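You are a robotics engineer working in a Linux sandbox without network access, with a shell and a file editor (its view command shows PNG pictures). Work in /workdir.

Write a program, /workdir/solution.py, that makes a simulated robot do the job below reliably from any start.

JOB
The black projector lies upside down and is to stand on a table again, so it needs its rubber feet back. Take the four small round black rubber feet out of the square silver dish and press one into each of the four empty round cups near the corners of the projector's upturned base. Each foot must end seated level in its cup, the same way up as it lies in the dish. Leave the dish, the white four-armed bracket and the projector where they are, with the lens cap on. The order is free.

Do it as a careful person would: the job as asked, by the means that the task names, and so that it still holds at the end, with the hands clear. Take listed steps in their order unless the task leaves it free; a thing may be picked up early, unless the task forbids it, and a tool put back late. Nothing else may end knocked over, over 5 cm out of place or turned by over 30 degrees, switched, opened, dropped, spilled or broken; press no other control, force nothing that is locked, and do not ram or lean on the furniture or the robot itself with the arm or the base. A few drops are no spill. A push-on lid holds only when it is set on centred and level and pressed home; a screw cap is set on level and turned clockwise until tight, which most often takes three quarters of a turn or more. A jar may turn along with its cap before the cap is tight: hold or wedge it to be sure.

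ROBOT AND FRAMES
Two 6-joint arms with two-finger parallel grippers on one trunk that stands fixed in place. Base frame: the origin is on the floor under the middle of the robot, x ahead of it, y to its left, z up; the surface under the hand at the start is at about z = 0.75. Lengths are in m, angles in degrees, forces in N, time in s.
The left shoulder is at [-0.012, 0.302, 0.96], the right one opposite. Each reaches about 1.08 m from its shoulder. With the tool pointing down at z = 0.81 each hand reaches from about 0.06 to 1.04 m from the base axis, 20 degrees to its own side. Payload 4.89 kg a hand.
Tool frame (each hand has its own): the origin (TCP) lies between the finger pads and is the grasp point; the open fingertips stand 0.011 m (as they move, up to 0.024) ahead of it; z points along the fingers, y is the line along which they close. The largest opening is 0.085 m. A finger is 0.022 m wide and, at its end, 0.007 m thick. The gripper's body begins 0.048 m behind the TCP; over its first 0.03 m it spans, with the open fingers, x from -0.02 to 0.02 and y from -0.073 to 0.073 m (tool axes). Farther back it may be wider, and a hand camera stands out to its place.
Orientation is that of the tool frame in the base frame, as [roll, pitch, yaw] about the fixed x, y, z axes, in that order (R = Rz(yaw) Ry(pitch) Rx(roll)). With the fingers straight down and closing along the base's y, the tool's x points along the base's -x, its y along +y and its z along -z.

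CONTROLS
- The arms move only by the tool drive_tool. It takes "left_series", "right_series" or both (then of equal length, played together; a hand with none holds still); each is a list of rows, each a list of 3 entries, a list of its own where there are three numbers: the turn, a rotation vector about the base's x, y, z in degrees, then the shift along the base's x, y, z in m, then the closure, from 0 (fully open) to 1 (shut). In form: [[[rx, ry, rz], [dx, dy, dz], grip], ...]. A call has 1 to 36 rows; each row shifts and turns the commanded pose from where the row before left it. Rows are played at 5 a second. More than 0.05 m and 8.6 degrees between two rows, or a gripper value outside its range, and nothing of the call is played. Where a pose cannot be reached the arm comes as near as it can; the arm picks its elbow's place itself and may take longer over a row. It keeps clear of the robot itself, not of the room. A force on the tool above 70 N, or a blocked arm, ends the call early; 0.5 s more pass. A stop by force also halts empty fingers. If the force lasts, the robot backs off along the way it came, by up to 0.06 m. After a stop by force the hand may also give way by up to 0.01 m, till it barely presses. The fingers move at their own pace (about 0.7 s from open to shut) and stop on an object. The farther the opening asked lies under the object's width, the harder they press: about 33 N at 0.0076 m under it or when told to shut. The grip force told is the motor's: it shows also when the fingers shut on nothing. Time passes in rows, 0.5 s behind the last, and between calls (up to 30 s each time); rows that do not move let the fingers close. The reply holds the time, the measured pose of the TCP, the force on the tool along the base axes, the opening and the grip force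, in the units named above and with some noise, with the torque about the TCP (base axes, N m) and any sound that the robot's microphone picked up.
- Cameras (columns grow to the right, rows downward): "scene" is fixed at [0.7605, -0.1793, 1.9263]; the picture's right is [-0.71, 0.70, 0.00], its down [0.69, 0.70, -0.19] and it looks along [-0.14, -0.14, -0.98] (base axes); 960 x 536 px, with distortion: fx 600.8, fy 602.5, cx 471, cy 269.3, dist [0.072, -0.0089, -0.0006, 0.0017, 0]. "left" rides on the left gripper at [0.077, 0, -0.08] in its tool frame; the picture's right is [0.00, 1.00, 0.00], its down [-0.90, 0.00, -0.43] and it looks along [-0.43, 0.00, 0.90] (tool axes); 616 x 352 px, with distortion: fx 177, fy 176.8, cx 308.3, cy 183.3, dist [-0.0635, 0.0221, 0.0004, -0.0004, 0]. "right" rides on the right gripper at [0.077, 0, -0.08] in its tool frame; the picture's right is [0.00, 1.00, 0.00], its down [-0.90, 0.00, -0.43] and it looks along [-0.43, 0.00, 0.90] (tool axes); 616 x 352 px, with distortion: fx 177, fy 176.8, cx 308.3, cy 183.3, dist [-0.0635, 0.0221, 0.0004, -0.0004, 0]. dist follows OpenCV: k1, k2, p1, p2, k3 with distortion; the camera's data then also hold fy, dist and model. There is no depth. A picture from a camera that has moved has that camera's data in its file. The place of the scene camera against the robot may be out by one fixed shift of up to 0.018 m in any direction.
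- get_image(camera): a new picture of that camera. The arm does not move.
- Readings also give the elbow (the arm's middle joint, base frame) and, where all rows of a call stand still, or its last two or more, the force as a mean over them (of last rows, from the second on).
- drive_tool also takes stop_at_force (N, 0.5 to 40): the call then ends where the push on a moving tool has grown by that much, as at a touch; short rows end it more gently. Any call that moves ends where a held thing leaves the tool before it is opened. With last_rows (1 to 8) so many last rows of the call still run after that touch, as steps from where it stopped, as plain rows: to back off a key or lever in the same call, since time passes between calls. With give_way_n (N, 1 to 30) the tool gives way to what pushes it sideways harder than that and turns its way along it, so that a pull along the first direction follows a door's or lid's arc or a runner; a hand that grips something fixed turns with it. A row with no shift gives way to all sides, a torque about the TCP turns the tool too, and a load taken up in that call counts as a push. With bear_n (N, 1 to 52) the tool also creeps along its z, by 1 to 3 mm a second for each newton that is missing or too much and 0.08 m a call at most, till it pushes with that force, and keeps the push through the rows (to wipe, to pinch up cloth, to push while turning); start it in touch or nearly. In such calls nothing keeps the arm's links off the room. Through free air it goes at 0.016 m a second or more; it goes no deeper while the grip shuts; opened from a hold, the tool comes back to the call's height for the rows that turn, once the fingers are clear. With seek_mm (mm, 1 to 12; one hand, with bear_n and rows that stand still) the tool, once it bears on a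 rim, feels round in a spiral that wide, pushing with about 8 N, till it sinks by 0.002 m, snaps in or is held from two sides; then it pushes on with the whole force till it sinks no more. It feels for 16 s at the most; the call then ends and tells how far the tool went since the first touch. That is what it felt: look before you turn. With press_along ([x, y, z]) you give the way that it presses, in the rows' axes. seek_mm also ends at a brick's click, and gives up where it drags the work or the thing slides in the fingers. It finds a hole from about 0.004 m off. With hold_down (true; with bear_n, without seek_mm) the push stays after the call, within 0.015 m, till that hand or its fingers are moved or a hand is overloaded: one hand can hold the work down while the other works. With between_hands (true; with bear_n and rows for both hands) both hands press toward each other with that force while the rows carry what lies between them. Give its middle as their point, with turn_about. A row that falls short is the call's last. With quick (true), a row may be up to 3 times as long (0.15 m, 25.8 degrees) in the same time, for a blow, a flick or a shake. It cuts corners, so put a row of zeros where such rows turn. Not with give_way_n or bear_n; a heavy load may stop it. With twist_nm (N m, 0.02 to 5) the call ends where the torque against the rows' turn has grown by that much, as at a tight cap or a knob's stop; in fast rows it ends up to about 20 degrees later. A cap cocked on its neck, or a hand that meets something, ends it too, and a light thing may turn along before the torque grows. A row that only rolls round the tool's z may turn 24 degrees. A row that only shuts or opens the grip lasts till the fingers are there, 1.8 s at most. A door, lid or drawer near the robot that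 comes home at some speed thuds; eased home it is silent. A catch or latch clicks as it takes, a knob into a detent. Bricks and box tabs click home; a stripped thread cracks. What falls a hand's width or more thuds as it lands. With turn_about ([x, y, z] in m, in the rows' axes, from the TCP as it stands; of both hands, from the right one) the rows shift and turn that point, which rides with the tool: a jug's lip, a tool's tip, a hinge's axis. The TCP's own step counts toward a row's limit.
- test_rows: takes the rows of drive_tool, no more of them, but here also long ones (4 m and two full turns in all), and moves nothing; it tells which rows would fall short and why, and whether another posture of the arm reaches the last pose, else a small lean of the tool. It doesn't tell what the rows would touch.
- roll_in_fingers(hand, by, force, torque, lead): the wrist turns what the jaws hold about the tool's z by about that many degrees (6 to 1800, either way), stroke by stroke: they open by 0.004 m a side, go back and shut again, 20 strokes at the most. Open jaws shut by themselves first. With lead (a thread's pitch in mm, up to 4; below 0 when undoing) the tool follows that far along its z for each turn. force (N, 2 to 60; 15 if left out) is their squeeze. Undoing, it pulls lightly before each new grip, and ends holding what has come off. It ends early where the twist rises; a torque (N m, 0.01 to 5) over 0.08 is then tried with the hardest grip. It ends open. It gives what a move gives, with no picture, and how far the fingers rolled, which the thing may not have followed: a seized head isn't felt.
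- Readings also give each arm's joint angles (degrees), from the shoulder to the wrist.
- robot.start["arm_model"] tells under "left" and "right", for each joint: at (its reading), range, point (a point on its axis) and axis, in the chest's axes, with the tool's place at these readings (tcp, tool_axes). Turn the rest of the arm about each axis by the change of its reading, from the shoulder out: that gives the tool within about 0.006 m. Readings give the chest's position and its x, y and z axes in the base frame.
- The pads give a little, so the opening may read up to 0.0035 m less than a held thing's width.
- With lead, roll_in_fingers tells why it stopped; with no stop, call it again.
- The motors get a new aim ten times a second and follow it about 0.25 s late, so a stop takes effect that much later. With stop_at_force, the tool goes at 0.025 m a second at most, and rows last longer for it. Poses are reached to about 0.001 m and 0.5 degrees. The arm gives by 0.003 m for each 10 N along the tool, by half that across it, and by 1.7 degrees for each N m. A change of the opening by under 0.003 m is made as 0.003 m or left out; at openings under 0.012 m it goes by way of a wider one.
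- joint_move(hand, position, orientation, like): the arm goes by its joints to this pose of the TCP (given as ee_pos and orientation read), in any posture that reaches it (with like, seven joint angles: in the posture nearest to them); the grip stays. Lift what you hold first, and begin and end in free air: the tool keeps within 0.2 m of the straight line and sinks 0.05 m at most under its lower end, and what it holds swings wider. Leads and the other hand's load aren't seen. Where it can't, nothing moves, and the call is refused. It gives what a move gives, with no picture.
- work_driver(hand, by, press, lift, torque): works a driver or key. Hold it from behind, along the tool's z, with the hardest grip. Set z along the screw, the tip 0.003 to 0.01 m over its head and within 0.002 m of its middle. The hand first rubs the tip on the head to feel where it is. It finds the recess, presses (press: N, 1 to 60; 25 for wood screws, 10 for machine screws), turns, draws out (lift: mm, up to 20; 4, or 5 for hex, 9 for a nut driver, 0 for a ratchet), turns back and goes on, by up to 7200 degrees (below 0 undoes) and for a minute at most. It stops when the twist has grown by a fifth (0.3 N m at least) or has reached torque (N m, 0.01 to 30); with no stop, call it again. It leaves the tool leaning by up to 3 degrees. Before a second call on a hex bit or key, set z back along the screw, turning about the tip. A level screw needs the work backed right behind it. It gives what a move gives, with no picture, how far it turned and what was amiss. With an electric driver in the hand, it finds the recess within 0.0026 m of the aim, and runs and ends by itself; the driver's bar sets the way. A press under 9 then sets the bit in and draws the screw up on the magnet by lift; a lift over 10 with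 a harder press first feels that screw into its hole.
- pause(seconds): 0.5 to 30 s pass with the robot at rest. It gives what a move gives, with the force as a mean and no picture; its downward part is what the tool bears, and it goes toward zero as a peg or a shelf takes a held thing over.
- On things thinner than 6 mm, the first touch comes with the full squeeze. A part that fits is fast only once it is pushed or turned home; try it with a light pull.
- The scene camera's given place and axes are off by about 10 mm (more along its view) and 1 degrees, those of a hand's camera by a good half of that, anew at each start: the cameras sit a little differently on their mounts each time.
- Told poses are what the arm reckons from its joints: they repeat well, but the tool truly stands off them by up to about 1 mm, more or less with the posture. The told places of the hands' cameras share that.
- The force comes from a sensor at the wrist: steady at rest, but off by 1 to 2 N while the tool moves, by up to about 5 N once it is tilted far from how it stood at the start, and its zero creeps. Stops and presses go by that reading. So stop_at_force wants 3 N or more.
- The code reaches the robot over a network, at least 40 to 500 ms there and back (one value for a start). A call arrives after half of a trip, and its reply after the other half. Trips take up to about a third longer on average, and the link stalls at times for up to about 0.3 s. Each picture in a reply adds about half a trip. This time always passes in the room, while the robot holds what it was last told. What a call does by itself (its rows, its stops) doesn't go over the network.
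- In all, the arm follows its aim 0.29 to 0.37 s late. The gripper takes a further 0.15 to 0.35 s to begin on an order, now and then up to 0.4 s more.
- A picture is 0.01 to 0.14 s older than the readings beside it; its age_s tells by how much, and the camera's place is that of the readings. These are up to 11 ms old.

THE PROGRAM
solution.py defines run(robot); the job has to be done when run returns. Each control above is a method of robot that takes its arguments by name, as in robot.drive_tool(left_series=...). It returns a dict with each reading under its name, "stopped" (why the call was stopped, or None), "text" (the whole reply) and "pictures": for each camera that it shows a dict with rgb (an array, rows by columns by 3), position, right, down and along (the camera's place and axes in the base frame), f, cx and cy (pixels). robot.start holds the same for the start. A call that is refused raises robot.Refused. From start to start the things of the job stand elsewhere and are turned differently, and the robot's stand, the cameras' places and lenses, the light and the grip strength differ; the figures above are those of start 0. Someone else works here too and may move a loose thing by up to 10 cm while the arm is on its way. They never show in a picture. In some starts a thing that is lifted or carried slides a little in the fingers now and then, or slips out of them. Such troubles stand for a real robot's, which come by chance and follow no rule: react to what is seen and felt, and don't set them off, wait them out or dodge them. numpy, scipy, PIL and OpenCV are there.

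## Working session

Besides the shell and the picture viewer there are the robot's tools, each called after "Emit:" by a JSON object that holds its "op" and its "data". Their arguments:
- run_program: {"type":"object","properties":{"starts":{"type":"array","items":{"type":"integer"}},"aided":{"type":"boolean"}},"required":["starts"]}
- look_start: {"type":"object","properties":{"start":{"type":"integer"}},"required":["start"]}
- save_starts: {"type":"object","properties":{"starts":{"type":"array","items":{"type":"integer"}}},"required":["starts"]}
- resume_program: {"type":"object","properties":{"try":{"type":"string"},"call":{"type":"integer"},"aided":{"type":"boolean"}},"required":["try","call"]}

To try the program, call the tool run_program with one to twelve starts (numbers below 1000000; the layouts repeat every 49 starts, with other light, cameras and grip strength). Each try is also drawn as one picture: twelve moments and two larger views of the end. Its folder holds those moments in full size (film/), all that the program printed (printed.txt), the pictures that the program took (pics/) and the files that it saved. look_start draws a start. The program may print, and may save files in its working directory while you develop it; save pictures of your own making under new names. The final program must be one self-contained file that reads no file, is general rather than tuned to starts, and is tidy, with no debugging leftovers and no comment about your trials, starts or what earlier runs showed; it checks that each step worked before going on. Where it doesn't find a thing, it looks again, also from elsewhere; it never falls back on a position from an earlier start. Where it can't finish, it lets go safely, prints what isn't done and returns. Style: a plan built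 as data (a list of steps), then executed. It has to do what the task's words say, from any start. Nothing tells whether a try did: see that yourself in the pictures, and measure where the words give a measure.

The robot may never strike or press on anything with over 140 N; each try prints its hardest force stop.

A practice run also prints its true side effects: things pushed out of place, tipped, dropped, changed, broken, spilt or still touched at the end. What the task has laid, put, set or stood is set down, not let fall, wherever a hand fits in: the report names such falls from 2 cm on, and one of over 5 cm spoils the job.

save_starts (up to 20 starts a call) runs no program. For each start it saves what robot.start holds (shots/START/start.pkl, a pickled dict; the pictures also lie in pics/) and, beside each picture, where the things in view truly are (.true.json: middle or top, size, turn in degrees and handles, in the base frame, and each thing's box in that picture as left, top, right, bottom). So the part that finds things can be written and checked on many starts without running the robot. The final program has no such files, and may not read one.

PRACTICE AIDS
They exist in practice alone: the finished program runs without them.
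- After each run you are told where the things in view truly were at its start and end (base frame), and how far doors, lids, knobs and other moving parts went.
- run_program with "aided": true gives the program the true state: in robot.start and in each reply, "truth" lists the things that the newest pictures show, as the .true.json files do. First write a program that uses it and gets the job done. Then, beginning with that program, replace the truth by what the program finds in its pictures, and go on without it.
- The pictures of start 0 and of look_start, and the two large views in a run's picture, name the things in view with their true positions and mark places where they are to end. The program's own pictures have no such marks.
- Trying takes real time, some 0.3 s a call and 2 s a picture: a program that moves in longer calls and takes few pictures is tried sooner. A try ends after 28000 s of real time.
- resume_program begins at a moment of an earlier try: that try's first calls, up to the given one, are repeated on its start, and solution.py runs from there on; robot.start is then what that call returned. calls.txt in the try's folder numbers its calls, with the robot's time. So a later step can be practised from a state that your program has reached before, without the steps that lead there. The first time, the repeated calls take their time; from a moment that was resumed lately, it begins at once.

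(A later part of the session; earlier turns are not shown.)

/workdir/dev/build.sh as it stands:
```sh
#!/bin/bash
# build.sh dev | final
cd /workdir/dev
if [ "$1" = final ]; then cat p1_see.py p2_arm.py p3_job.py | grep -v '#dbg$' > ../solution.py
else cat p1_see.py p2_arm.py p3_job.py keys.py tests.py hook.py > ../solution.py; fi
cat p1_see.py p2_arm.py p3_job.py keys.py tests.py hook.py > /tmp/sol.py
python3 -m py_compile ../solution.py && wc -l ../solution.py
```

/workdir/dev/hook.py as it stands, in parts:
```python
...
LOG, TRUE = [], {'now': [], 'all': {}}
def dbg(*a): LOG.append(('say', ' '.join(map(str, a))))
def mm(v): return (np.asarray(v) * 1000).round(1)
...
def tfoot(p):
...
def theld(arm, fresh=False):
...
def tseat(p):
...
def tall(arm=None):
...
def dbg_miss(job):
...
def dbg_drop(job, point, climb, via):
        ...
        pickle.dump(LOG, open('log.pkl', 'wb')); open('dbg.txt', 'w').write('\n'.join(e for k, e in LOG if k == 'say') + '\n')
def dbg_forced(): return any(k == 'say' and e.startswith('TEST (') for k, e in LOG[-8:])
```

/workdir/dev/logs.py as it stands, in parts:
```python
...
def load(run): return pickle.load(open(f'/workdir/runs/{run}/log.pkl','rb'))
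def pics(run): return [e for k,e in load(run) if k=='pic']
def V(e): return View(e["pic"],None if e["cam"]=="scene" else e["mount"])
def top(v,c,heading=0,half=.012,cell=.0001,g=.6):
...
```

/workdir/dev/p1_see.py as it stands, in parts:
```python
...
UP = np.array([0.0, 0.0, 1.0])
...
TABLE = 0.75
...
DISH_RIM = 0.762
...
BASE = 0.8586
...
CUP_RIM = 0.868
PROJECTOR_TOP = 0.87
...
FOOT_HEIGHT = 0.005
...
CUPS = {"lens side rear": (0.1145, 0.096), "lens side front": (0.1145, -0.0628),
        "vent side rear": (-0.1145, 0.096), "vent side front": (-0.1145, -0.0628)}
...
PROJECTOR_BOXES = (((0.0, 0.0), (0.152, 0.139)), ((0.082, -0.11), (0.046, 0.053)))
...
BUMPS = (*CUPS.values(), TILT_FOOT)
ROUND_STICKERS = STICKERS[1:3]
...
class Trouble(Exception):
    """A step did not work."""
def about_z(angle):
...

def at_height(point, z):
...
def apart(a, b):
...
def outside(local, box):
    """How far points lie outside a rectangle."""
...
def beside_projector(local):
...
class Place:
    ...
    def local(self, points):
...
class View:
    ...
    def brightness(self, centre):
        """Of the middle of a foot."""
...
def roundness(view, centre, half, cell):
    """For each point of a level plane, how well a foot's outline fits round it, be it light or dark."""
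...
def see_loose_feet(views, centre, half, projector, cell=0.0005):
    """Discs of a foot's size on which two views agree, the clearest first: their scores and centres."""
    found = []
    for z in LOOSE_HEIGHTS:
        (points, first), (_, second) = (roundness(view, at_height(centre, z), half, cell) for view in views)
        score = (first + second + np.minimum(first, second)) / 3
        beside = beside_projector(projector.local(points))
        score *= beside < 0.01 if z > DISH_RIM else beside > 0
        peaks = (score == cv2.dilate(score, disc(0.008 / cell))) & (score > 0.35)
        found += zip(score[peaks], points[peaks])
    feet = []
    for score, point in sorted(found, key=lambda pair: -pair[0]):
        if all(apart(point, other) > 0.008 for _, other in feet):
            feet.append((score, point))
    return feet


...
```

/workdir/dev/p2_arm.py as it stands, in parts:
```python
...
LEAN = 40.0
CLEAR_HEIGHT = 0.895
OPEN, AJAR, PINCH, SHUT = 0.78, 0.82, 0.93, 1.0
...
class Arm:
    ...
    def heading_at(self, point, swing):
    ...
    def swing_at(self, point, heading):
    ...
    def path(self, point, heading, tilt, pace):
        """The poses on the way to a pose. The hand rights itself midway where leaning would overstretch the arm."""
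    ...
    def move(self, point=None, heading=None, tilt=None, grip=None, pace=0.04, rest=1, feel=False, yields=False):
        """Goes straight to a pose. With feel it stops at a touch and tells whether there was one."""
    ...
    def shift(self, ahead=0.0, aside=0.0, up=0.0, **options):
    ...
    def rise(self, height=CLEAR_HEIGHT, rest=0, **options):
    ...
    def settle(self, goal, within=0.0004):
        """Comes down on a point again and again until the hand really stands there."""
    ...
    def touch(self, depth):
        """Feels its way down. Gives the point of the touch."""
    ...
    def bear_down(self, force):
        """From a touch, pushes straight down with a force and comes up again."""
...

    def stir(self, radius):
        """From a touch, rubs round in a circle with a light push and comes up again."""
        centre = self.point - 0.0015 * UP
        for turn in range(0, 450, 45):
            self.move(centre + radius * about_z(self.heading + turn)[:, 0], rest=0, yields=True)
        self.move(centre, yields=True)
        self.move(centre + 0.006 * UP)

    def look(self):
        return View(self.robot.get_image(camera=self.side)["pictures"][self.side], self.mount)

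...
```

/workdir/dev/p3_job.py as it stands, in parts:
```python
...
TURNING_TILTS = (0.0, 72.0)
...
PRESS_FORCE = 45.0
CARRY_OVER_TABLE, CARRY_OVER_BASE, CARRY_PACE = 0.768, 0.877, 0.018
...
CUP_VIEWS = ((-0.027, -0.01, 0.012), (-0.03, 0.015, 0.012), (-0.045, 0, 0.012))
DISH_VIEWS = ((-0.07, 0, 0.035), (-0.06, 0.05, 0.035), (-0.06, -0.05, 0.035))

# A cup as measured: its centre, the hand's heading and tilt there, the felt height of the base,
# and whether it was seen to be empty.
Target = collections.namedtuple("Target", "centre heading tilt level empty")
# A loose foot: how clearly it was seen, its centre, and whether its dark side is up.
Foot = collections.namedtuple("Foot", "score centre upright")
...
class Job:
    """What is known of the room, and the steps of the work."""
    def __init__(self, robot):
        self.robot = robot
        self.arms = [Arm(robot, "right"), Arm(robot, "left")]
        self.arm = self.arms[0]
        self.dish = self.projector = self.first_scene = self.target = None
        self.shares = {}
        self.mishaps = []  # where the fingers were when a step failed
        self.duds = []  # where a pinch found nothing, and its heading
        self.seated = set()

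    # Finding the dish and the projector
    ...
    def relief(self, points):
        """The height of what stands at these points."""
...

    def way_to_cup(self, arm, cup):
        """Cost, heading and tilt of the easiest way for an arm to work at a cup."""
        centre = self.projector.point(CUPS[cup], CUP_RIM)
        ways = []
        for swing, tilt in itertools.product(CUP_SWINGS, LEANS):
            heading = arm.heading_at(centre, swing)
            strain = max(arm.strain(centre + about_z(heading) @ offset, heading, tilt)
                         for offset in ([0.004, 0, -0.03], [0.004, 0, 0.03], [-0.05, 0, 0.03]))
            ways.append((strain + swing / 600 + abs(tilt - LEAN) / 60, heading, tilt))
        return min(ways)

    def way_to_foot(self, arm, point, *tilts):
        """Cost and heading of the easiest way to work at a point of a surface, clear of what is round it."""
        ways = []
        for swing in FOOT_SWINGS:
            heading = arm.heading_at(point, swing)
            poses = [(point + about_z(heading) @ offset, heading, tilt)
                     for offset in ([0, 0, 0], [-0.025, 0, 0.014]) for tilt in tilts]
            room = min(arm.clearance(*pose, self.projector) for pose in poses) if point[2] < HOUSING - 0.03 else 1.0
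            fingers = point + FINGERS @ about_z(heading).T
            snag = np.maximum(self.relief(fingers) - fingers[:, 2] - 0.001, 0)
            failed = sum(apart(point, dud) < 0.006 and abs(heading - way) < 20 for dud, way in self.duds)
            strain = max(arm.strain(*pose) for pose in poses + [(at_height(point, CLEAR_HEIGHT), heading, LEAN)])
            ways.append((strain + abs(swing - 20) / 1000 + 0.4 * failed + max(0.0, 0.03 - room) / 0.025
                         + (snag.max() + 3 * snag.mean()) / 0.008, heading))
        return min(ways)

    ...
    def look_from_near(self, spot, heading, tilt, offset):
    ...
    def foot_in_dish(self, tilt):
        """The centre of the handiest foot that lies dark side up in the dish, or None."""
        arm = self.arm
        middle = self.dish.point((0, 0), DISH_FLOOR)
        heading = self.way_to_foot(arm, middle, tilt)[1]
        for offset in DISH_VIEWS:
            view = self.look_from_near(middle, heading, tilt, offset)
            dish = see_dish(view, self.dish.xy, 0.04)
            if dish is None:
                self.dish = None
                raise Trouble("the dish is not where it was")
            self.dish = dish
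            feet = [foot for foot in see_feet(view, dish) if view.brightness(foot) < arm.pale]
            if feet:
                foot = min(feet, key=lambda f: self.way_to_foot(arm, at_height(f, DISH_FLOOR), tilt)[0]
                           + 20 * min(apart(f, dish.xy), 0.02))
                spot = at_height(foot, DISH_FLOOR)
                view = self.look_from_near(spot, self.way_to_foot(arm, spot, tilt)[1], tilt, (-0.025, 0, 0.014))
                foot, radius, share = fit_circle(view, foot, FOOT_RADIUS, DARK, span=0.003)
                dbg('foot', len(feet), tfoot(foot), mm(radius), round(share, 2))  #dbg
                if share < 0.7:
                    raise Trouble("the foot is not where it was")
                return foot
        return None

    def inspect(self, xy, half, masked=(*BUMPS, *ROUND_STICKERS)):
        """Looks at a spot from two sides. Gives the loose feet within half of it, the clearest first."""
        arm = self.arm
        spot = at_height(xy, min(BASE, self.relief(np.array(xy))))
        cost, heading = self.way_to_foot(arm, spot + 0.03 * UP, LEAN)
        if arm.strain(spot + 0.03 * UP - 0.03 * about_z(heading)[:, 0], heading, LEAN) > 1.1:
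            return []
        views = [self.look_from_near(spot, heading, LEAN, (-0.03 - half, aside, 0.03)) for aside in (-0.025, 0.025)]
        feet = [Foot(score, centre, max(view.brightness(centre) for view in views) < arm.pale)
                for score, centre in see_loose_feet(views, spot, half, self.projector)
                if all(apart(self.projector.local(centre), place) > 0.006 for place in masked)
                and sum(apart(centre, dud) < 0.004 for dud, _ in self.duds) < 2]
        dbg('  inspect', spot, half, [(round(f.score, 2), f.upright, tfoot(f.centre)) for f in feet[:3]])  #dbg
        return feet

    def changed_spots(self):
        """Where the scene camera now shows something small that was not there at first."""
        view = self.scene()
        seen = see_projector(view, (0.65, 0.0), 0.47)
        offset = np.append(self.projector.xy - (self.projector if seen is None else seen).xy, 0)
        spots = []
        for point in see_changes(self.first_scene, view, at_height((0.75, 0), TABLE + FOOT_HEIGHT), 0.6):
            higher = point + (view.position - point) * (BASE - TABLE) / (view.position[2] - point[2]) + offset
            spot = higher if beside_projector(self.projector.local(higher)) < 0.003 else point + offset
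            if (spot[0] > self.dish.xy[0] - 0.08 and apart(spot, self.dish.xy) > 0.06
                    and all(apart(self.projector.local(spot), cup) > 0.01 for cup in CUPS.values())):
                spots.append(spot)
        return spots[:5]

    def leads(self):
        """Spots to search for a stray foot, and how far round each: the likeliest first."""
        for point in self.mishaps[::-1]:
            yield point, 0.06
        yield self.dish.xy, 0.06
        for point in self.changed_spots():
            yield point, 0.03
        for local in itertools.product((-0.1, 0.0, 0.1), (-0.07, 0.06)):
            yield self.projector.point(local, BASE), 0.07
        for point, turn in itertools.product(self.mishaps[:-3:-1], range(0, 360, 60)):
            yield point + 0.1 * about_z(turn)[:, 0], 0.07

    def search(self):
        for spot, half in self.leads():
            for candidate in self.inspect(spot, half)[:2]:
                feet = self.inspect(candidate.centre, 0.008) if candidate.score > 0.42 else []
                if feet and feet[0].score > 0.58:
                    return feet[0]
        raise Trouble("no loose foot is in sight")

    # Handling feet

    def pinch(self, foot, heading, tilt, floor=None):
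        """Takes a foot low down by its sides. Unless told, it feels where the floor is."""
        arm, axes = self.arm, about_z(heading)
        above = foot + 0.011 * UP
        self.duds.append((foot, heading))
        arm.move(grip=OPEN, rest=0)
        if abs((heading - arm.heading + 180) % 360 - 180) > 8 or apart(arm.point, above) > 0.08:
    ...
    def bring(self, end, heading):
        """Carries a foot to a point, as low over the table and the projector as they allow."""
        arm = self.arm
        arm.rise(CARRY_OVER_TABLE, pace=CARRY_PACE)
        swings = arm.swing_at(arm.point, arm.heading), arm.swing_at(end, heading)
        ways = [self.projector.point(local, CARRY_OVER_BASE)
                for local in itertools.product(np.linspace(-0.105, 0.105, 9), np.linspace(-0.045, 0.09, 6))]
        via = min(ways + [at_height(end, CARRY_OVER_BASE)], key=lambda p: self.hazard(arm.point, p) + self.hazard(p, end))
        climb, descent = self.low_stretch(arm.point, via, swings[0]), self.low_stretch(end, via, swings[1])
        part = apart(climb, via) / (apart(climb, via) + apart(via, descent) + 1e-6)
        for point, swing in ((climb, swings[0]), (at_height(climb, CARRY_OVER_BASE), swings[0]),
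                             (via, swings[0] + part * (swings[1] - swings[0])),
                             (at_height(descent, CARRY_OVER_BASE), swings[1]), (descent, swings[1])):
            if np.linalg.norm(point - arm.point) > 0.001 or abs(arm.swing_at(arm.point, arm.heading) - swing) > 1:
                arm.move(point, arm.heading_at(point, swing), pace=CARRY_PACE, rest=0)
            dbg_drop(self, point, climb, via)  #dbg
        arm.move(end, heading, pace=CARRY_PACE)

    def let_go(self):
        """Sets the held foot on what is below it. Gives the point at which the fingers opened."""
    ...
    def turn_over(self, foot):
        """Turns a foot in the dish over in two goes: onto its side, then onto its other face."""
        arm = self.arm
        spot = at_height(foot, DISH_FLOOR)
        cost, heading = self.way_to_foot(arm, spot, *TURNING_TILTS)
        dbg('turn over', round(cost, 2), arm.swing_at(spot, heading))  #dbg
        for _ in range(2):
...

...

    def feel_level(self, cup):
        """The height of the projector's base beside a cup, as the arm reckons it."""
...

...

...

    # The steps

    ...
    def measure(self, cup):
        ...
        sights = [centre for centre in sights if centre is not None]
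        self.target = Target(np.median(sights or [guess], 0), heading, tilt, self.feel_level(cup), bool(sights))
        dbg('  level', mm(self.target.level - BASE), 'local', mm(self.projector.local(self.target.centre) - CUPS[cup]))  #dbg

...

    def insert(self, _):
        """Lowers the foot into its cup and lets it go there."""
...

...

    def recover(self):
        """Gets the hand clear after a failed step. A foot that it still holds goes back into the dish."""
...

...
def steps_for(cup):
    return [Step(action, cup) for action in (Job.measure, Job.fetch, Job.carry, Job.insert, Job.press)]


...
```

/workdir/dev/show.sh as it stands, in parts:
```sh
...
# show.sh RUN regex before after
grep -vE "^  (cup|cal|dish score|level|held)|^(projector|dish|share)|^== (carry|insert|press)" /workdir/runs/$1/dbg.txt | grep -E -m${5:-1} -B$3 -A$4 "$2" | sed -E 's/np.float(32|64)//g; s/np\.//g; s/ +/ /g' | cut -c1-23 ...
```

View /tmp/v.png

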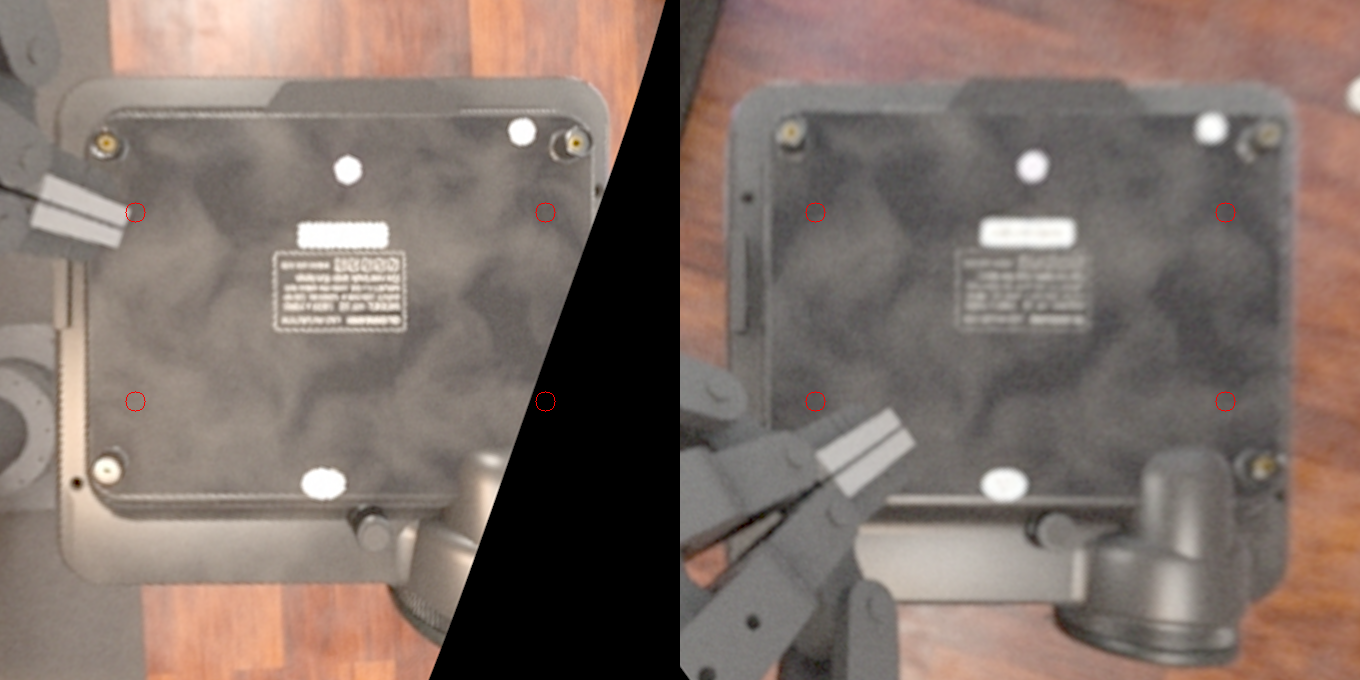

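```bash
cd /workdir; grep -n "TROUBLE\|END" runs/018_start6/dbg.txt | cut -c1-250 | head -14; cat > /tmp/a.py <<'E'
import sys; sys.path.insert(0,'/workdir/dev')
from logs import *
P=[e for e in pics('018_start6') if 'foot_in_dish' in e['where']]
ims=[]
for e in P[-8:]:
    f=[t for t in e['truth'] if 'rubber' in t['name']]
    print(e['clock'],[(t['centre'],t['tilt']) for t in f])
    ims.append(top(V(e),np.array([.58,-.1,.756]),0,half=.07,cell=.0005,g=1))
cv2.imwrite('/tmp/v.png',np.vstack([np.hstack(ims[:4]),np.hstack(ims[4:])]))
E
python3 /tmp/a.py
```

```text
117:TROUBLE press the fingers missed the foot at [0.9857 0.0855 0.8696] [([1.033, -0.138, 0.868], 0), ([0.878, -0.172, 0.868], 0), ([0.984, 0.087, 0.868], 0)]
147:TROUBLE press the foot did not sit right in its cup at [0.8316 0.051  0.882 ] [([1.033, -0.138, 0.868], 0), ([0.878, -0.172, 0.868], 0), ([0.984, 0.086, 0.868], 0), ([0.831, 0.052, 0.882], 26)]
169:TROUBLE press left arm: stopped in row 3 (left hand): the held thing left the tool; the commanded pose is now the measured one at [0.9854 0.0857 0.8701] [([1.033, -0.138, 0.868], 0), ([0.878, -0.172, 0.868], 0), ([0.984, 0.086, 0.868], 0)]
187:TROUBLE press the foot did not sit right in its cup at [0.8308 0.0511 0.8827] [([1.033, -0.138, 0.868], 0), ([0.878, -0.172, 0.868], 0), ([0.984, 0.086, 0.868], 0), ([0.83, 0.052, 0.884], 154)]
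212:TROUBLE press the fingers missed the foot at [0.986  0.085  0.8699] [([1.033, -0.138, 0.868], 0), ([0.878, -0.172, 0.868], 0), ([0.984, 0.086, 0.868], 0)]
268:TROUBLE fetch no loose foot is in sight at [ 0.8362 -0.0014  0.8892] [([1.033, -0.138, 0.868], 0), ([0.878, -0.172, 0.868], 0), ([0.984, 0.086, 0.868], 0), ([0.581, -0.101, 0.756], 180)]
343:TROUBLE fetch no loose foot is in sight at [0.9799 0.0203 0.8891] [([1.033, -0.138, 0.868], 0), ([0.878, -0.172, 0.868], 0)]
400:TROUBLE fetch no loose foot is in sight at [ 0.8379 -0.0105  0.8901] [([1.033, -0.138, 0.868], 0), ([0.878, -0.172, 0.868], 0), ([0.984, 0.086, 0.868], 0), ([0.581, -0.101, 0.756], 180)]
457:TROUBLE fetch no loose foot is in sight at [0.9133 0.026  0.8889] [([1.033, -0.138, 0.868], 0), ([0.878, -0.172, 0.868], 0), ([0.984, 0.086, 0.868], 0), ([0.581, -0.101, 0.756], 180)]
458:END [([1.033, -0.138, 0.868], 0), ([0.878, -0.172, 0.868], 0), ([0.984, 0.086, 0.868], 0), ([0.581, -0.101, 0.756], 180)]
1565.2 [([1.033, -0.138, 0.868], 0), ([0.581, -0.101, 0.756], 180)]
1567.1 [([1.033, -0.138, 0.868], 0), ([0.581, -0.101, 0.756], 180)]
1835.7 [([1.033, -0.138, 0.868], 0), ([0.581, -0.101, 0.756], 180)]
1837.5 [([1.033, -0.138, 0.868], 0), ([0.581, -0.101, 0.756], 180)]
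1839.6 [([1.033, -0.138, 0.868], 0), ([0.581, -0.101, 0.756], 180)]
2102.3 [([1.033, -0.138, 0.868], 0), ([0.581, -0.101, 0.756], 180)]
2104.1 [([1.033, -0.138, 0.868], 0), ([0.581, -0.101, 0.756], 180)]
2106.0 [([1.033, -0.138, 0.868], 0), ([0.581, -0.101, 0.756], 180)]
```

View /tmp/v.png

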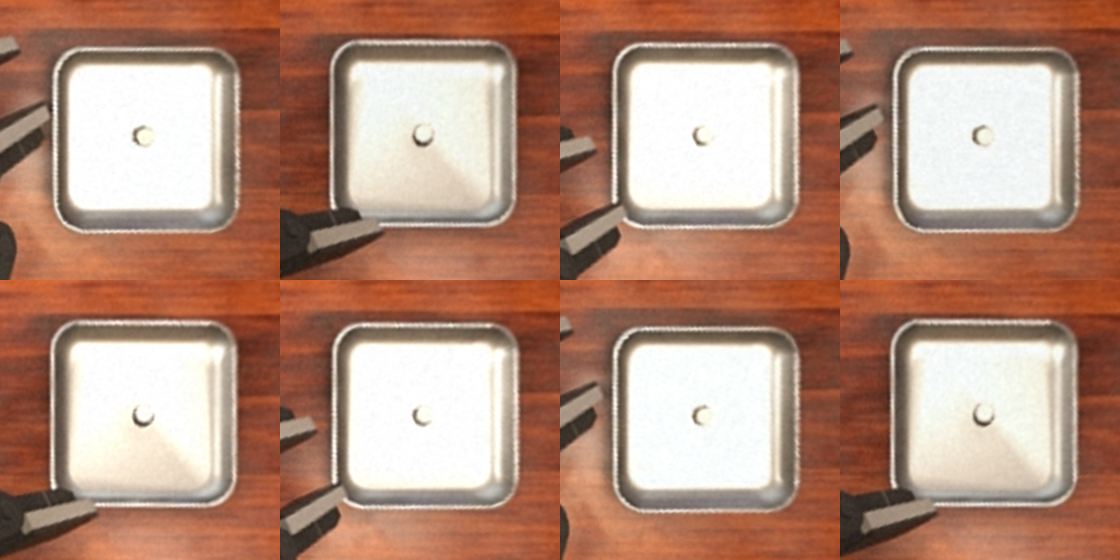

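```bash
cd /workdir; grep -n "inspect \[ 0.58" runs/018_start6/dbg.txt | sed -E 's/np.float(32|64)//g; s/np\.//g' | cut -c1-220 | head -5; cat > /tmp/a.py <<'E'
import sys; sys.path.insert(0,'/workdir/dev')
from logs import *
P=[e for e in pics('018_start6') if 'inspect' in e['where'] and apart(e['point'],(.58,-.1))<.1 and e['clock']>1200]
ims=[]
for e in P[:8]:
    v=V(e); best=[]
    for z in (.752,.754,.756,.758,.76):
        pts,sc=roundness(v,np.array([.581,-.101,z]),.006,.0005); best.append(round(float(sc.max()),2))
    print(e['clock'],e['point'],best)
    ims.append(top(v,np.array([.581,-.101,.7588]),0,half=.014,cell=.0001,g=1))
cv2.imwrite('/tmp/v.png',np.vstack([np.hstack(ims[:4]),np.hstack(ims[4:])]))
E
python3 /tmp/a.py
```

```text
227:  inspect [ 0.584  -0.102   0.7538] 0.06 [((0.46), False_, [-35.5, -32.0, 4.0]), ((0.46), False_, [1.0, 2.0, 4.0]), ((0.39), True_, [39.0, -56.5, -4.0])]
229:  inspect [ 0.582  -0.099   0.7538] 0.008 [((0.47), False_, [1.5, 0.0, -2.0])]
305:  inspect [ 0.582  -0.102   0.7538] 0.06 [((0.44), True_, [39.0, -56.0, -4.0]), ((0.41), False_, [2.0, 0.5, 0.0]), ((0.41), False_, [-35.0, -34.0, 0.0])]
364:  inspect [ 0.582  -0.102   0.7538] 0.06 [((0.41), False_, [0.0, 2.0, 4.0]), ((0.37), False_, [-35.5, -32.0, 4.0])]
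421:  inspect [ 0.584  -0.102   0.7538] 0.06 [((0.46), False_, [-35.5, -32.5, 4.0]), ((0.43), False_, [0.5, 1.0, 2.0]), ((0.36), True_, [36.5, -52.5, 2.0])]
1232.2 [ 0.523  -0.0321  0.7842] [0.45, 0.44, 0.44, 0.43, 0.43]
1233.7 [ 0.5689 -0.0101  0.784 ] [0.48, 0.49, 0.49, 0.5, 0.51]
1236.8 [ 0.5081 -0.1075  0.7841] [0.61, 0.61, 0.63, 0.65, 0.65]
1238.3 [ 0.5551 -0.0893  0.7844] [-0.0, -0.0, -0.0, -0.0, -0.0]
1239.8 [ 0.5429 -0.0761  0.7839] [0.48, 0.48, 0.48, 0.48, 0.49]
1241.4 [ 0.5881 -0.0543  0.7838] [0.47, 0.47, 0.47, 0.47, 0.49]
1599.8 [ 0.521  -0.0319  0.7839] [0.38, 0.38, 0.38, 0.36, 0.38]
1601.3 [ 0.566  -0.0103  0.7836] [0.46, 0.47, 0.48, 0.49, 0.5]
```

```bash
cd /workdir; cp dev/p3_job.py dev/p3_v3.py; cp dev/p2_arm.py dev/p2_v3.py; cat > /tmp/ed.py <<'E'
import re
def sub(s, a, b):
    assert s.count(a) == 1, (s.count(a), a)
    return s.replace(a, b)
def between(s, a, b, new):
    i = s.index(a); j = s.index(b, i)
    return s[:i] + new + s[j:]
E
cat > /tmp/e1.py <<'E'
exec(open('/tmp/ed.py').read())
p='/workdir/dev/p2_arm.py'; s=open(p).read()
s=between(s,'    def stir(','    def look(','')
open(p,'w').write(s)
p='/workdir/dev/p3_job.py'; s=open(p).read()
s=sub(s,'''DISH_VIEWS = ((-0.07''','''FOOT_VIEW = (-0.025, 0, 0.014)
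DISH_VIEWS = ((-0.07''')
s=between(s,'# A cup as measured','# A loose foot','''# Flat spots of the base beside a cup, counted inward from it.
LEDGES = ((0.012, 0.032), (0.012, 0.058), (0.04, 0.04))
# Where to feel for the mouth of a cup: ahead and aside of where it was seen, in mm.
PROBES = ((0, 0), (-1.2, 0), (1.2, 0), (-0.6, 1), (0.6, -1), (-0.6, -1), (0.6, 1),
          (-2.4, 0), (2.4, 0), (-1.8, 1), (1.8, -1), (-1.8, -1), (1.8, 1), (0, 2), (0, -2))

# A cup as measured: its centre, the hand's heading and tilt there, a felt spot of the base beside it,
# and whether it was seen to be empty.
Target = collections.namedtuple("Target", "centre heading tilt ledge empty")
''')
s=sub(s,'''        self.seated = set()
''','''        self.seated, self.vain_searches = set(), 0
''')
s=sub(s,'''    def way_to_cup(self, arm, cup):
        """Cost, heading and tilt of the easiest way for an arm to work at a cup."""
        centre = self.projector.point(CUPS[cup], CUP_RIM)
''','''    def ledges(self, cup):
        return [self.projector.point(CUPS[cup] - np.sign(CUPS[cup]) * inward, BASE) for inward in LEDGES]

    def way_to_cup(self, arm, cup):
        """Cost, heading and tilt of the easiest way for an arm to work at a cup."""
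        centre = self.projector.point(CUPS[cup], CUP_RIM)
''')
s=sub(s,'''            strain = max(arm.strain(centre + about_z(heading) @ offset, heading, tilt)
                         for offset in ([0.004, 0, -0.03], [0.004, 0, 0.03], [-0.05, 0, 0.03]))
''','''            points = [centre + about_z(heading) @ offset for offset in ([0.004, 0, -0.03], [0.004, 0, 0.03], [-0.05, 0, 0.03])]
            strain = max(arm.strain(point, heading, tilt) for point in points + self.ledges(cup)[:1])
''')
s=sub(s,"tilt, (-0.025, 0, 0.014))","tilt, FOOT_VIEW)")
s=sub(s,"for offset in ([0, 0, 0], [-0.025, 0, 0.014])","for offset in ((0, 0, 0), FOOT_VIEW)")
s=between(s,'    def inspect(','    def changed_spots','''    def inspect(self, xy, half):
        """Looks at a spot from two sides. Gives the loose feet within half of it, the clearest first."""
        arm = self.arm
        spot = at_height(xy, min(BASE, self.relief(np.array(xy))))
        heading = self.way_to_foot(arm, spot + 0.03 * UP, LEAN)[1]
        offsets = [(-0.03 - half, aside, 0.03) for aside in (-0.025, 0.025)]
        stands = [spot + about_z(heading) @ offset for offset in offsets]
        if max(arm.strain(at_height(stand, z), heading, LEAN) for stand in stands for z in (stand[2], CLEAR_HEIGHT)) > 1.1:
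            return []
        views = [self.look_from_near(spot, heading, LEAN, offset) for offset in offsets]
        feet = [Foot(score, centre, max(view.brightness(centre) for view in views) < arm.pale)
                for score, centre in see_loose_feet(views, spot, half, self.projector)
                if sum(apart(centre, dud) < 0.004 for dud, _ in self.duds) < 2]
        dbg('  inspect', spot, half, [(round(f.score, 2), f.upright, tfoot(f.centre)) for f in feet[:3]])  #dbg
        return feet

    def is_free_ground(self, spot):
        """Whether a spot is on the projector or by the lane between it and the dish, where nothing else stands."""
        lane = np.linspace(self.dish.xy, self.projector.xy, 20)
        lane = lane[beside_projector(self.projector.local(lane)) > 0]
        return beside_projector(self.projector.local(spot)) < 0.005 or min(apart(spot, point) for point in lane) < 0.14

''')
s=between(s,'        for point, turn in itertools.product(self.mishaps','    # Handling feet','''        grid = [self.dish.xy + step for step in itertools.product(np.arange(0, 0.35, 0.1), np.arange(-0.3, 0.35, 0.1))]
        for point in sorted(grid, key=lambda point: apart(point, self.projector.xy)):
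            if self.relief(point) == TABLE:
                yield point, 0.06

    def search(self):
        """Finds a foot that has strayed."""
        for spot, half in self.leads() if self.vain_searches < 2 else ():
            for candidate in self.inspect(spot, half)[:2] if self.is_free_ground(spot) else ():
                feet = self.inspect(candidate.centre, 0.008) if candidate.score > 0.42 else []
                if feet and feet[0].score > 0.58:
                    return feet[0]
        self.vain_searches += 1
        raise Trouble("no loose foot is in sight")

''')
s=sub(s,"        return spots[:5]","        return [spot for spot in spots if self.is_free_ground(spot)][:5]")
s=between(s,'        part = apart(climb, via)','        arm.move(end, heading, pace=CARRY_PACE)','''        for point, swing in ((climb, swings[0]), (at_height(climb, CARRY_OVER_BASE), swings[0]), (via, swings[0]),
                             (via, swings[1]), (at_height(descent, CARRY_OVER_BASE), swings[1]), (descent, swings[1])):
            there = arm.heading_at(point, swing)
            is_there = np.linalg.norm(point - arm.point) < 0.001 and abs(arm.swing_at(arm.point, arm.heading) - swing) < 25
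            if not is_there and arm.strain(point, there, arm.tilt) < 1:
                arm.move(point, there, pace=CARRY_PACE, rest=0)
            dbg_drop(self, point, climb, via)  #dbg
''')
s=between(s,'    def feel_level(','    # The steps','''    def feel_ledge(self, cup):
        """A free spot of the base beside a cup, at the height at which the arm feels it."""
        arm = self.arm
        for spot in self.ledges(cup):
            arm.rise(CARRY_OVER_BASE)
            arm.move(at_height(spot, CARRY_OVER_BASE), rest=0)
            arm.move(spot + 0.008 * UP)
            ledge = arm.touch(0.013)
            if abs(ledge[2] - BASE) < 0.0022:
                return ledge
        raise Trouble("the projector's base is not at its height")

    def as_felt(self, height):
        """A height at the cup as the arm reckons it."""
        return height + self.target.ledge[2] - BASE

    def feel_foot(self, ahead):
        """Touches what stands in the cup. Gives how much higher it is than a seated foot."""
        arm, target = self.arm, self.target
        arm.rise(PROJECTOR_TOP + 0.006)
        arm.settle(at_height(target.centre, PROJECTOR_TOP + 0.006) + ahead * about_z(target.heading)[:, 0], 0.0006)
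        return arm.touch(0.013)[2] - self.as_felt(PROJECTOR_TOP)

    def press_home(self, ahead):
        """Presses on the foot and feels across its near and far part. Gives where it still stands proud, or None."""
        if self.feel_foot(ahead) < -0.0012:
            raise Trouble("no foot is in the cup")
        self.arm.bear_down(PRESS_FORCE)
        heights = {part: self.feel_foot(part) for part in (-0.0025, 0.0025)}
        dbg('  heights', mm(list(heights.values())), tall(self.arm) and tseat(self.target.centre))  #dbg
        return max(heights, key=heights.get) if max(heights.values()) > 0.0007 else None

''')
s=sub(s,"self.feel_level(cup), bool(sights))","self.feel_ledge(cup), bool(sights))")
s=sub(s,"mm(self.target.level - BASE)","mm(self.target.ledge[2] - BASE)")
s=between(s,'    def insert(','    def recover(','''    def regrip(self, _):
        """Sets the foot down beside its cup and takes it again higher up, so that it can reach into the cup."""
        arm, target = self.arm, self.target
        if not target.empty:
            return
        arm.move(at_height(target.ledge, CARRY_OVER_BASE), pace=CARRY_PACE, rest=0)
        arm.move(target.ledge + 0.006 * UP, pace=CARRY_PACE, rest=0)
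        guess = at_height(self.let_go(), BASE + FOOT_HEIGHT / 2)
        arm.move(at_height(guess, BASE) + about_z(target.heading) @ FOOT_VIEW)
        view = arm.look()
        points, scores = roundness(view, guess, 0.005, 0.00025)
        foot = points[np.unravel_index(scores.argmax(), scores.shape)]
        dbg('  ledge', round(scores.max(), 2), tfoot(foot), 'guess', tfoot(guess), 'bright', round(view.brightness(foot)), round(arm.pale))  #dbg
        if view.brightness(foot) > arm.pale:
            raise Trouble("the foot has turned over")
        self.pinch(foot if scores.max() > 0.4 else guess, target.heading, target.tilt, floor=target.ledge[2] + 0.0011)

    def insert(self, _):
        """Feels for the mouth of the cup with the foot, and lets it go only once it has sunk in."""
        arm, target = self.arm, self.target
        if not target.empty:
            return
        axes, rim = about_z(target.heading), self.as_felt(CUP_RIM)
        aim = at_height(target.centre, rim + 0.005) - axes[:, 0] * (arm.load[0] + 0.0003)
        aim = aim + dbg_miss(self)  #dbg
        arm.move(aim + 0.003 * UP, pace=0.015, rest=0)
        for ahead, aside in PROBES:
            arm.settle(aim + axes @ [ahead / 1000, aside / 1000, 0])
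            height = arm.touch(0.009)[2]
            dbg('  try', ahead, aside, 'over rim', mm(height - rim), theld(arm, True))  #dbg
            if dbg_forced(): height = 0  #dbg
            if height < rim + 0.0006:
                arm.move(grip=AJAR, rest=2)
                arm.shift(up=0.01, pace=0.005, rest=0)
                return
            arm.shift(up=0.004, rest=0)
        raise Trouble("the foot does not go into the cup")

    def press(self, cup):
        """Presses the foot home and checks that it is there, dark side up and level."""
        arm, target = self.arm, self.target
        top = at_height(target.centre, PROJECTOR_TOP)
        arm.rise(CARRY_OVER_BASE)
        arm.move(top + about_z(target.heading) @ (-0.027, 0, 0.008))
        upright = arm.look().brightness(top) < arm.pale
        dbg('  released', tseat(top), upright)  #dbg
        arm.move(top + 0.008 * UP, grip=SHUT)
        proud = 0.0
        for _ in range(2 if upright else 0):
            proud = self.press_home(proud)
            arm.rise(CARRY_OVER_BASE)
            if proud is None:
                self.seated.add(cup)
                return
        self.pinch(top, target.heading, target.tilt, floor=self.as_felt(CUP_RIM))
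        raise Trouble("the foot did not sit right in its cup")

''')
s=sub(s,"Job.carry, Job.insert","Job.carry, Job.regrip, Job.insert")
s=sub(s,"        cost, heading = self.way_to_foot(arm, spot, *TURNING_TILTS)\n        dbg('turn over', round(cost, 2), ","        heading = self.way_to_foot(arm, spot, *TURNING_TILTS)[1]\n        dbg('turn over', ")
open(p,'w').write(s)
p='/workdir/dev/p1_see.py'; s=open(p).read()
s=sub(s,'''        beside = beside_projector(projector.local(points))
        score *= beside < 0.01 if z > DISH_RIM else beside > 0
''','''        local = projector.local(points)
        score *= beside_projector(local) < 0.01 if z > DISH_RIM else beside_projector(local) > 0
        score *= outside(local, PROJECTOR_BOXES[1]) > 0
        score *= np.min([np.linalg.norm(local - spot, axis=-1) for spot in (*BUMPS, *ROUND_STICKERS)], 0) > 0.006
''')
open(p,'w').write(s)
p='/workdir/dev/hook.py'; s=open(p).read()
s=sub(s,"def dbg_forced(): return any(k == 'say' and e.startswith('TEST (') for k, e in LOG[-8:])","def dbg_forced(): return any(k == 'say' and e.startswith('TEST (') and e.endswith('1)') and e.count(',') == 2 for k, e in LOG[-3:])")
open(p,'w').write(s)
E
python3 /tmp/e1.py; cat > dev/tests.py <<'E'
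TESTS = {6: {1: (1.5, 0), 2: (-2, 0), 3: (0, 2), 4: (1.5, -1.5)}, 12: {1: (2.5, 0), 2: (0, -2), 3: (-1.5, 1.5), 4: (-2.8, 0)}}
E
dev/build.sh dev
```

```text
1241 ../solution.py
```

Emit:
{"op": "run_program", "data": {"starts": [6,12,0,8,10,13], "aided": true}}

```text
start 6: the program ran to its end; ended at 682 s after 510 calls; force stops 0; side effects: none; picture: runs/019_start6/film.png
truly, at the start (base frame, m): lens side rear foot cup top [1.033, -0.138, 0.865], turned -78.0 degrees; lens side front foot cup top [0.878, -0.171, 0.865], turned -78.0 degrees; vent side rear foot cup top [0.985, 0.086, 0.865], turned -78.0 degrees; vent side front foot cup top [0.83, 0.053, 0.865], turned -78.0 degrees; screw dish middle [0.58, -0.1, 0.756], turned -90.0 degrees; projector middle [0.915, -0.046, 0.81], turned -78.0 degrees; lens cap middle [0.78, -0.158, 0.822], turned -78.0 degrees; ceiling bracket middle [1.206, -0.34, 0.775], turned -90.0 degrees
truly, at the end (base frame, m): rubber foot middle [1.033, -0.138, 0.868], turned 166.0 degrees; lens side rear foot cup top [1.033, -0.138, 0.865], turned -78.0 degrees; rubber foot middle [0.877, -0.171, 0.868], turned 142.0 degrees; lens side front foot cup top [0.878, -0.171, 0.865], turned -78.0 degrees; rubber foot middle [0.985, 0.086, 0.868], turned -52.0 degrees; vent side rear foot cup top [0.985, 0.086, 0.865], turned -78.0 degrees; vent side front foot cup top [0.83, 0.053, 0.865], turned -78.0 degrees; screw dish middle [0.58, -0.1, 0.756], turned -90.0 degrees; projector middle [0.915, -0.046, 0.81], turned -78.0 degrees; lens cap middle [0.78, -0.158, 0.822], turned -78.0 degrees; ceiling bracket middle [1.206, -0.34, 0.775], turned -90.0 degrees
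truly, parts that move: focus ring turns from 0 (shut) to 120 (open) degrees: 20 at the start, 20 to 20 on the way, 20 at the end; console power button slides from 0 (shut) to 2 (open) mm: -0 at the start, -0 to -0 on the way, -0 at the end; inner pliers handle turns from 0 (shut) to 172 (open) degrees: -0 at the start, -0 to -0 on the way, -0 at the end; second bracket arm slides from -48 (shut) to 22 (open) mm: 0 at the start, 0 to 0 on the way, 0 at the end; first bracket arm slides from -46 (shut) to 24 (open) mm: -0 at the start, -0 to -0 on the way, -0 at the end
All four feet are seated.

start 12: the program ran to its end; ended at 840 s after 596 calls; force stops 0; side effects: none; picture: runs/019_start12/film.png
truly, at the start (base frame, m): lens side rear foot cup top [0.888, 0.246, 0.865], turned -23.0 degrees; lens side front foot cup top [0.827, 0.1, 0.865], turned -23.0 degrees; vent side rear foot cup top [0.676, 0.334, 0.865], turned -23.0 degrees; vent side front foot cup top [0.616, 0.187, 0.865], turned -23.0 degrees; screw dish middle [0.63, -0.05, 0.756], turned -90.0 degrees; projector middle [0.745, 0.201, 0.81], turned -23.0 degrees; lens cap middle [0.761, 0.026, 0.822], turned -23.0 degrees; ceiling bracket middle [1.256, -0.29, 0.775], turned -90.0 degrees; tilt foot middle [0.723, 0.107, 0.857], turned -23.0 degrees; focus ring middle [0.765, 0.035, 0.822], turned to 20.0 degrees (shut 0.0, open 120.0); dust filter middle [0.625, 0.283, 0.817], turned -23.0 degrees
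truly, at the end (base frame, m): rubber foot middle [0.888, 0.246, 0.868], turned -62.0 degrees; lens side rear foot cup top [0.888, 0.246, 0.865], turned -23.0 degrees; rubber foot middle [0.826, 0.1, 0.868], turned 158.0 degrees; lens side front foot cup top [0.827, 0.1, 0.865], turned -23.0 degrees; vent side rear foot cup top [0.677, 0.334, 0.865], turned -23.0 degrees; vent side front foot cup top [0.616, 0.187, 0.865], turned -23.0 degrees; screw dish middle [0.633, -0.048, 0.756], turned -90.0 degrees; projector middle [0.746, 0.201, 0.81], turned -23.0 degrees; lens cap middle [0.761, 0.026, 0.822], turned -23.0 degrees; ceiling bracket middle [1.256, -0.29, 0.775], turned -90.0 degrees
truly, parts that move: focus ring turns from 0 (shut) to 120 (open) degrees: 20 at the start, 20 to 20 on the way, 20 at the end; console power button slides from 0 (shut) to 2 (open) mm: -0 at the start, -0 to -0 on the way, -0 at the end
insert (vent side front): left arm: the foot slipped out of the fingers.
All four feet are seated.

start 0: the program ran to its end; ended at 706 s after 524 calls; force stops 0; side effects: none; picture: runs/019_start0/film.png
truly, at the start (base frame, m): rubber foot middle [0.548, -0.118, 0.756], turned -90.0 degrees; lens side rear foot cup top [0.538, -0.472, 0.865], turned -171.0 degrees; rubber foot middle [0.512, -0.118, 0.756], turned -90.0 degrees; lens side front foot cup top [0.514, -0.315, 0.865], turned -171.0 degrees; rubber foot middle [0.548, -0.082, 0.756], turned -90.0 degrees; vent side rear foot cup top [0.764, -0.437, 0.865], turned -171.0 degrees; rubber foot middle [0.512, -0.082, 0.756], turned -90.0 degrees; vent side front foot cup top [0.74, -0.28, 0.865], turned -171.0 degrees; screw dish middle [0.53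, -0.1, 0.756], turned -90.0 degrees; projector middle [0.636, -0.359, 0.81], turned -171.0 degrees; lens cap middle [0.532, -0.218, 0.822], turned -171.0 degrees; ceiling bracket middle [1.156, -0.34, 0.775], turned -90.0 degrees; tilt foot middle [0.606, -0.267, 0.857], turned -171.0 degrees; focus ring middle [0.533, -0.228, 0.822], turned to 20.0 degrees (shut 0.0, open 120.0)
truly, at the end (base frame, m): rubber foot middle [0.538, -0.472, 0.868], turned -176.0 degrees; lens side rear foot cup top [0.538, -0.472, 0.865], turned -171.0 degrees; rubber foot middle [0.514, -0.315, 0.868], turned -152.0 degrees; lens side front foot cup top [0.514, -0.315, 0.865], turned -171.0 degrees; rubber foot middle [0.764, -0.438, 0.868], turned 66.0 degrees; vent side rear foot cup top [0.764, -0.437, 0.865], turned -171.0 degrees; rubber foot middle [0.741, -0.281, 0.868], turned 99.0 degrees; vent side front foot cup top [0.74, -0.28, 0.865], turned -171.0 degrees; screw dish middle [0.53, -0.102, 0.756], turned -90.0 degrees; projector middle [0.636, -0.36, 0.81], turned -171.0 degrees; lens cap middle [0.532, -0.218, 0.822], turned -171.0 degrees; ceiling bracket middle [1.156, -0.34, 0.775], turned -90.0 degrees
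truly, parts that move: focus ring turns from 0 (shut) to 120 (open) degrees: 20 at the start, 20 to 20 on the way, 20 at the end
regrip (lens side rear): right arm: the foot slipped out of the fingers.
All four feet are seated.

start 8: the program ran to its end; ended at 975 s after 741 calls; force stops 0; side effects: none; picture: runs/019_start8/film.png
truly, at the start (base frame, m): rubber foot middle [0.598, -0.118, 0.756], turned -90.0 degrees; lens side rear foot cup top [0.944, -0.248, 0.865], turned -87.0 degrees; rubber foot middle [0.562, -0.118, 0.756], turned -90.0 degrees; lens side front foot cup top [0.786, -0.258, 0.865], turned -87.0 degrees; rubber foot middle [0.598, -0.082, 0.756], turned -90.0 degrees; vent side rear foot cup top [0.931, -0.02, 0.865], turned -87.0 degrees; rubber foot middle [0.562, -0.082, 0.756], turned -90.0 degrees; vent side front foot cup top [0.772, -0.029, 0.865], turned -87.0 degrees; screw dish middle [0.58, -0.1, 0.756], turned -90.0 degrees; projector middle [0.842, -0.14, 0.81], turned -87.0 degrees; lens cap middle [0.691, -0.231, 0.822], turned -87.0 degrees; ceiling bracket middle [1.206, -0.34, 0.775], turned -90.0 degrees; focus ring middle [0.701, -0.23, 0.822], turned to 20.0 degrees (shut 0.0, open 120.0); tilt foot middle [0.747, -0.161, 0.857], turned -87.0 degrees
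truly, at the end (base frame, m): rubber foot middle [0.944, -0.249, 0.868], turned -177.0 degrees; lens side rear foot cup top [0.944, -0.248, 0.865], turned -87.0 degrees; rubber foot middle [0.63, -0.092, 0.755], turned 13.0 degrees; lens side front foot cup top [0.786, -0.258, 0.865], turned -87.0 degrees; rubber foot middle [0.931, -0.021, 0.868], turned -129.0 degrees; vent side rear foot cup top [0.931, -0.02, 0.865], turned -87.0 degrees; rubber foot middle [0.772, -0.03, 0.868], turned -112.0 degrees; vent side front foot cup top [0.773, -0.029, 0.865], turned -87.0 degrees; screw dish middle [0.575, -0.101, 0.756], turned -88.0 degrees; projector middle [0.842, -0.14, 0.81], turned -87.0 degrees; lens cap middle [0.691, -0.231, 0.822], turned -87.0 degrees; ceiling bracket middle [1.206, -0.34, 0.775], turned -90.0 degrees
truly, parts that move: focus ring turns from 0 (shut) to 120 (open) degrees: 20 at the start, 20 to 20 on the way, 20 at the end; inner pliers handle turns from 0 (shut) to 172 (open) degrees: -0 at the start, -0 to -0 on the way, -0 at the end; outer pliers handle turns from 0 (shut) to 172 (open) degrees: -0 at the start, -0 to -0 on the way, -0 at the end; console power button slides from 0 (shut) to 2 (open) mm: -0 at the start, -0 to -0 on the way, -0 at the end
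carry (lens side front): right arm: the foot slipped out of the fingers.
fetch (lens side front): the fingers met something beside the foot.
fetch (lens side front): right arm: the foot slipped out of the fingers.
fetch (lens side front): right arm: stopped in row 3 (right hand): the held thing left the tool; the commanded pose is now the measured one.
carry (lens side front): right arm: the foot slipped out of the fingers.
fetch (lens side front): no loose foot is in sight.
Not done: no foot is seated in these cups: lens side front.

start 10: the program ran to its end; ended at 600 s after 490 calls; force stops 0; side effects: none; picture: runs/019_start10/film.png
truly, at the start (base frame, m): lens side rear foot cup top [0.946, -0.015, 0.865], turned -73.0 degrees; lens side front foot cup top [0.794, -0.06, 0.865], turned -73.0 degrees; vent side rear foot cup top [0.881, 0.205, 0.865], turned -73.0 degrees; vent side front foot cup top [0.729, 0.159, 0.865], turned -73.0 degrees; screw dish middle [0.53, -0.05, 0.756], turned -90.0 degrees; projector middle [0.821, 0.068, 0.81], turned -73.0 degrees; lens cap middle [0.696, -0.055, 0.822], turned -73.0 degrees; ceiling bracket middle [1.156, -0.29, 0.775], turned -90.0 degrees; focus ring middle [0.705, -0.052, 0.822], turned to 20.0 degrees (shut 0.0, open 120.0); tilt foot middle [0.734, 0.025, 0.857], turned -73.0 degrees; dust filter middle [0.809, 0.212, 0.817], turned -73.0 degrees
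truly, at the end (base frame, m): lens side rear foot cup top [0.946, -0.014, 0.865], turned -73.0 degrees; lens side front foot cup top [0.795, -0.06, 0.865], turned -73.0 degrees; vent side rear foot cup top [0.881, 0.205, 0.865], turned -73.0 degrees; vent side front foot cup top [0.729, 0.159, 0.865], turned -73.0 degrees; screw dish middle [0.526, -0.051, 0.756], turned -90.0 degrees; projector middle [0.822, 0.068, 0.81], turned -73.0 degrees; lens cap middle [0.696, -0.055, 0.822], turned -73.0 degrees; ceiling bracket middle [1.156, -0.29, 0.775], turned -90.0 degrees
truly, parts that move: focus ring turns from 0 (shut) to 120 (open) degrees: 20 at the start, 20 to 20 on the way, 20 at the end; console power button slides from 0 (shut) to 2 (open) mm: -0 at the start, -0 to -0 on the way, -0 at the end; second bracket arm slides from -48 (shut) to 22 (open) mm: 0 at the start, 0 to 0 on the way, 0 at the end; inner pliers handle turns from 0 (shut) to 172 (open) degrees: -0 at the start, -0 to -0 on the way, -0 at the end; first bracket arm slides from -46 (shut) to 24 (open) mm: -0 at the start, -0 to -0 on the way, -0 at the end; outer pliers handle turns from 0 (shut) to 172 (open) degrees: -0 at the start, -0 to -0 on the way, -0 at the end; second arm pivot turns from -60 (shut) to 40 (open) degrees: -0 at the start, -0 to -0 on the way, -0 at the end
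fetch (lens side rear): the foot is not where it was.
carry (vent side rear): left arm: the foot slipped out of the fingers.
insert (lens side rear): left arm: the foot slipped out of the fingers.
All four feet are seated.

start 13: the program ran to its end; ended at 682 s after 465 calls; force stops 0; side effects: none; picture: runs/019_start13/film.png
truly, at the start (base frame, m): lens side rear foot cup top [0.97, 0.135, 0.865], turned -17.0 degrees; lens side front foot cup top [0.924, -0.017, 0.865], turned -17.0 degrees; vent side rear foot cup top [0.752, 0.202, 0.865], turned -17.0 degrees; vent side front foot cup top [0.705, 0.051, 0.865], turned -17.0 degrees; screw dish middle [0.58, -0.05, 0.756], turned -90.0 degrees; projector middle [0.833, 0.077, 0.81], turned -17.0 degrees; lens cap middle [0.865, -0.096, 0.822], turned -17.0 degrees; ceiling bracket middle [1.206, -0.29, 0.775], turned -90.0 degrees; dust filter middle [0.706, 0.147, 0.817], turned -17.0 degrees; tilt foot middle [0.82, -0.02, 0.857], turned -17.0 degrees
truly, at the end (base frame, m): rubber foot middle [0.97, 0.136, 0.868], turned -49.0 degrees; lens side rear foot cup top [0.971, 0.135, 0.865], turned -17.0 degrees; rubber foot middle [0.923, -0.016, 0.868], turned -55.0 degrees; lens side front foot cup top [0.924, -0.017, 0.865], turned -17.0 degrees; rubber foot middle [0.751, 0.203, 0.868], turned 144.0 degrees; vent side rear foot cup top [0.752, 0.202, 0.865], turned -17.0 degrees; vent side front foot cup top [0.705, 0.051, 0.865], turned -17.0 degrees; screw dish middle [0.576, -0.052, 0.756], turned -89.0 degrees; projector middle [0.833, 0.077, 0.81], turned -17.0 degrees; lens cap middle [0.865, -0.096, 0.822], turned -17.0 degrees; ceiling bracket middle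 [1.206, -0.29, 0.775], turned -90.0 degrees
truly, parts that move: focus ring turns from 0 (shut) to 120 (open) degrees: 20 at the start, 20 to 20 on the way, 20 at the end; console power button slides from 0 (shut) to 2 (open) mm: -0 at the start, -0 to -0 on the way, -0 at the end; inner pliers handle turns from 0 (shut) to 172 (open) degrees: -0 at the start, -0 to -0 on the way, -0 at the end; outer pliers handle turns from 0 (shut) to 172 (open) degrees: -0 at the start, -0 to -0 on the way, -0 at the end; first bracket arm slides from -46 (shut) to 24 (open) mm: -0 at the start, -0 to -0 on the way, -0 at the end; second bracket arm slides from -48 (shut) to 22 (open) mm: 0 at the start, 0 to 0 on the way, 0 at the end
All four feet are seated.
```

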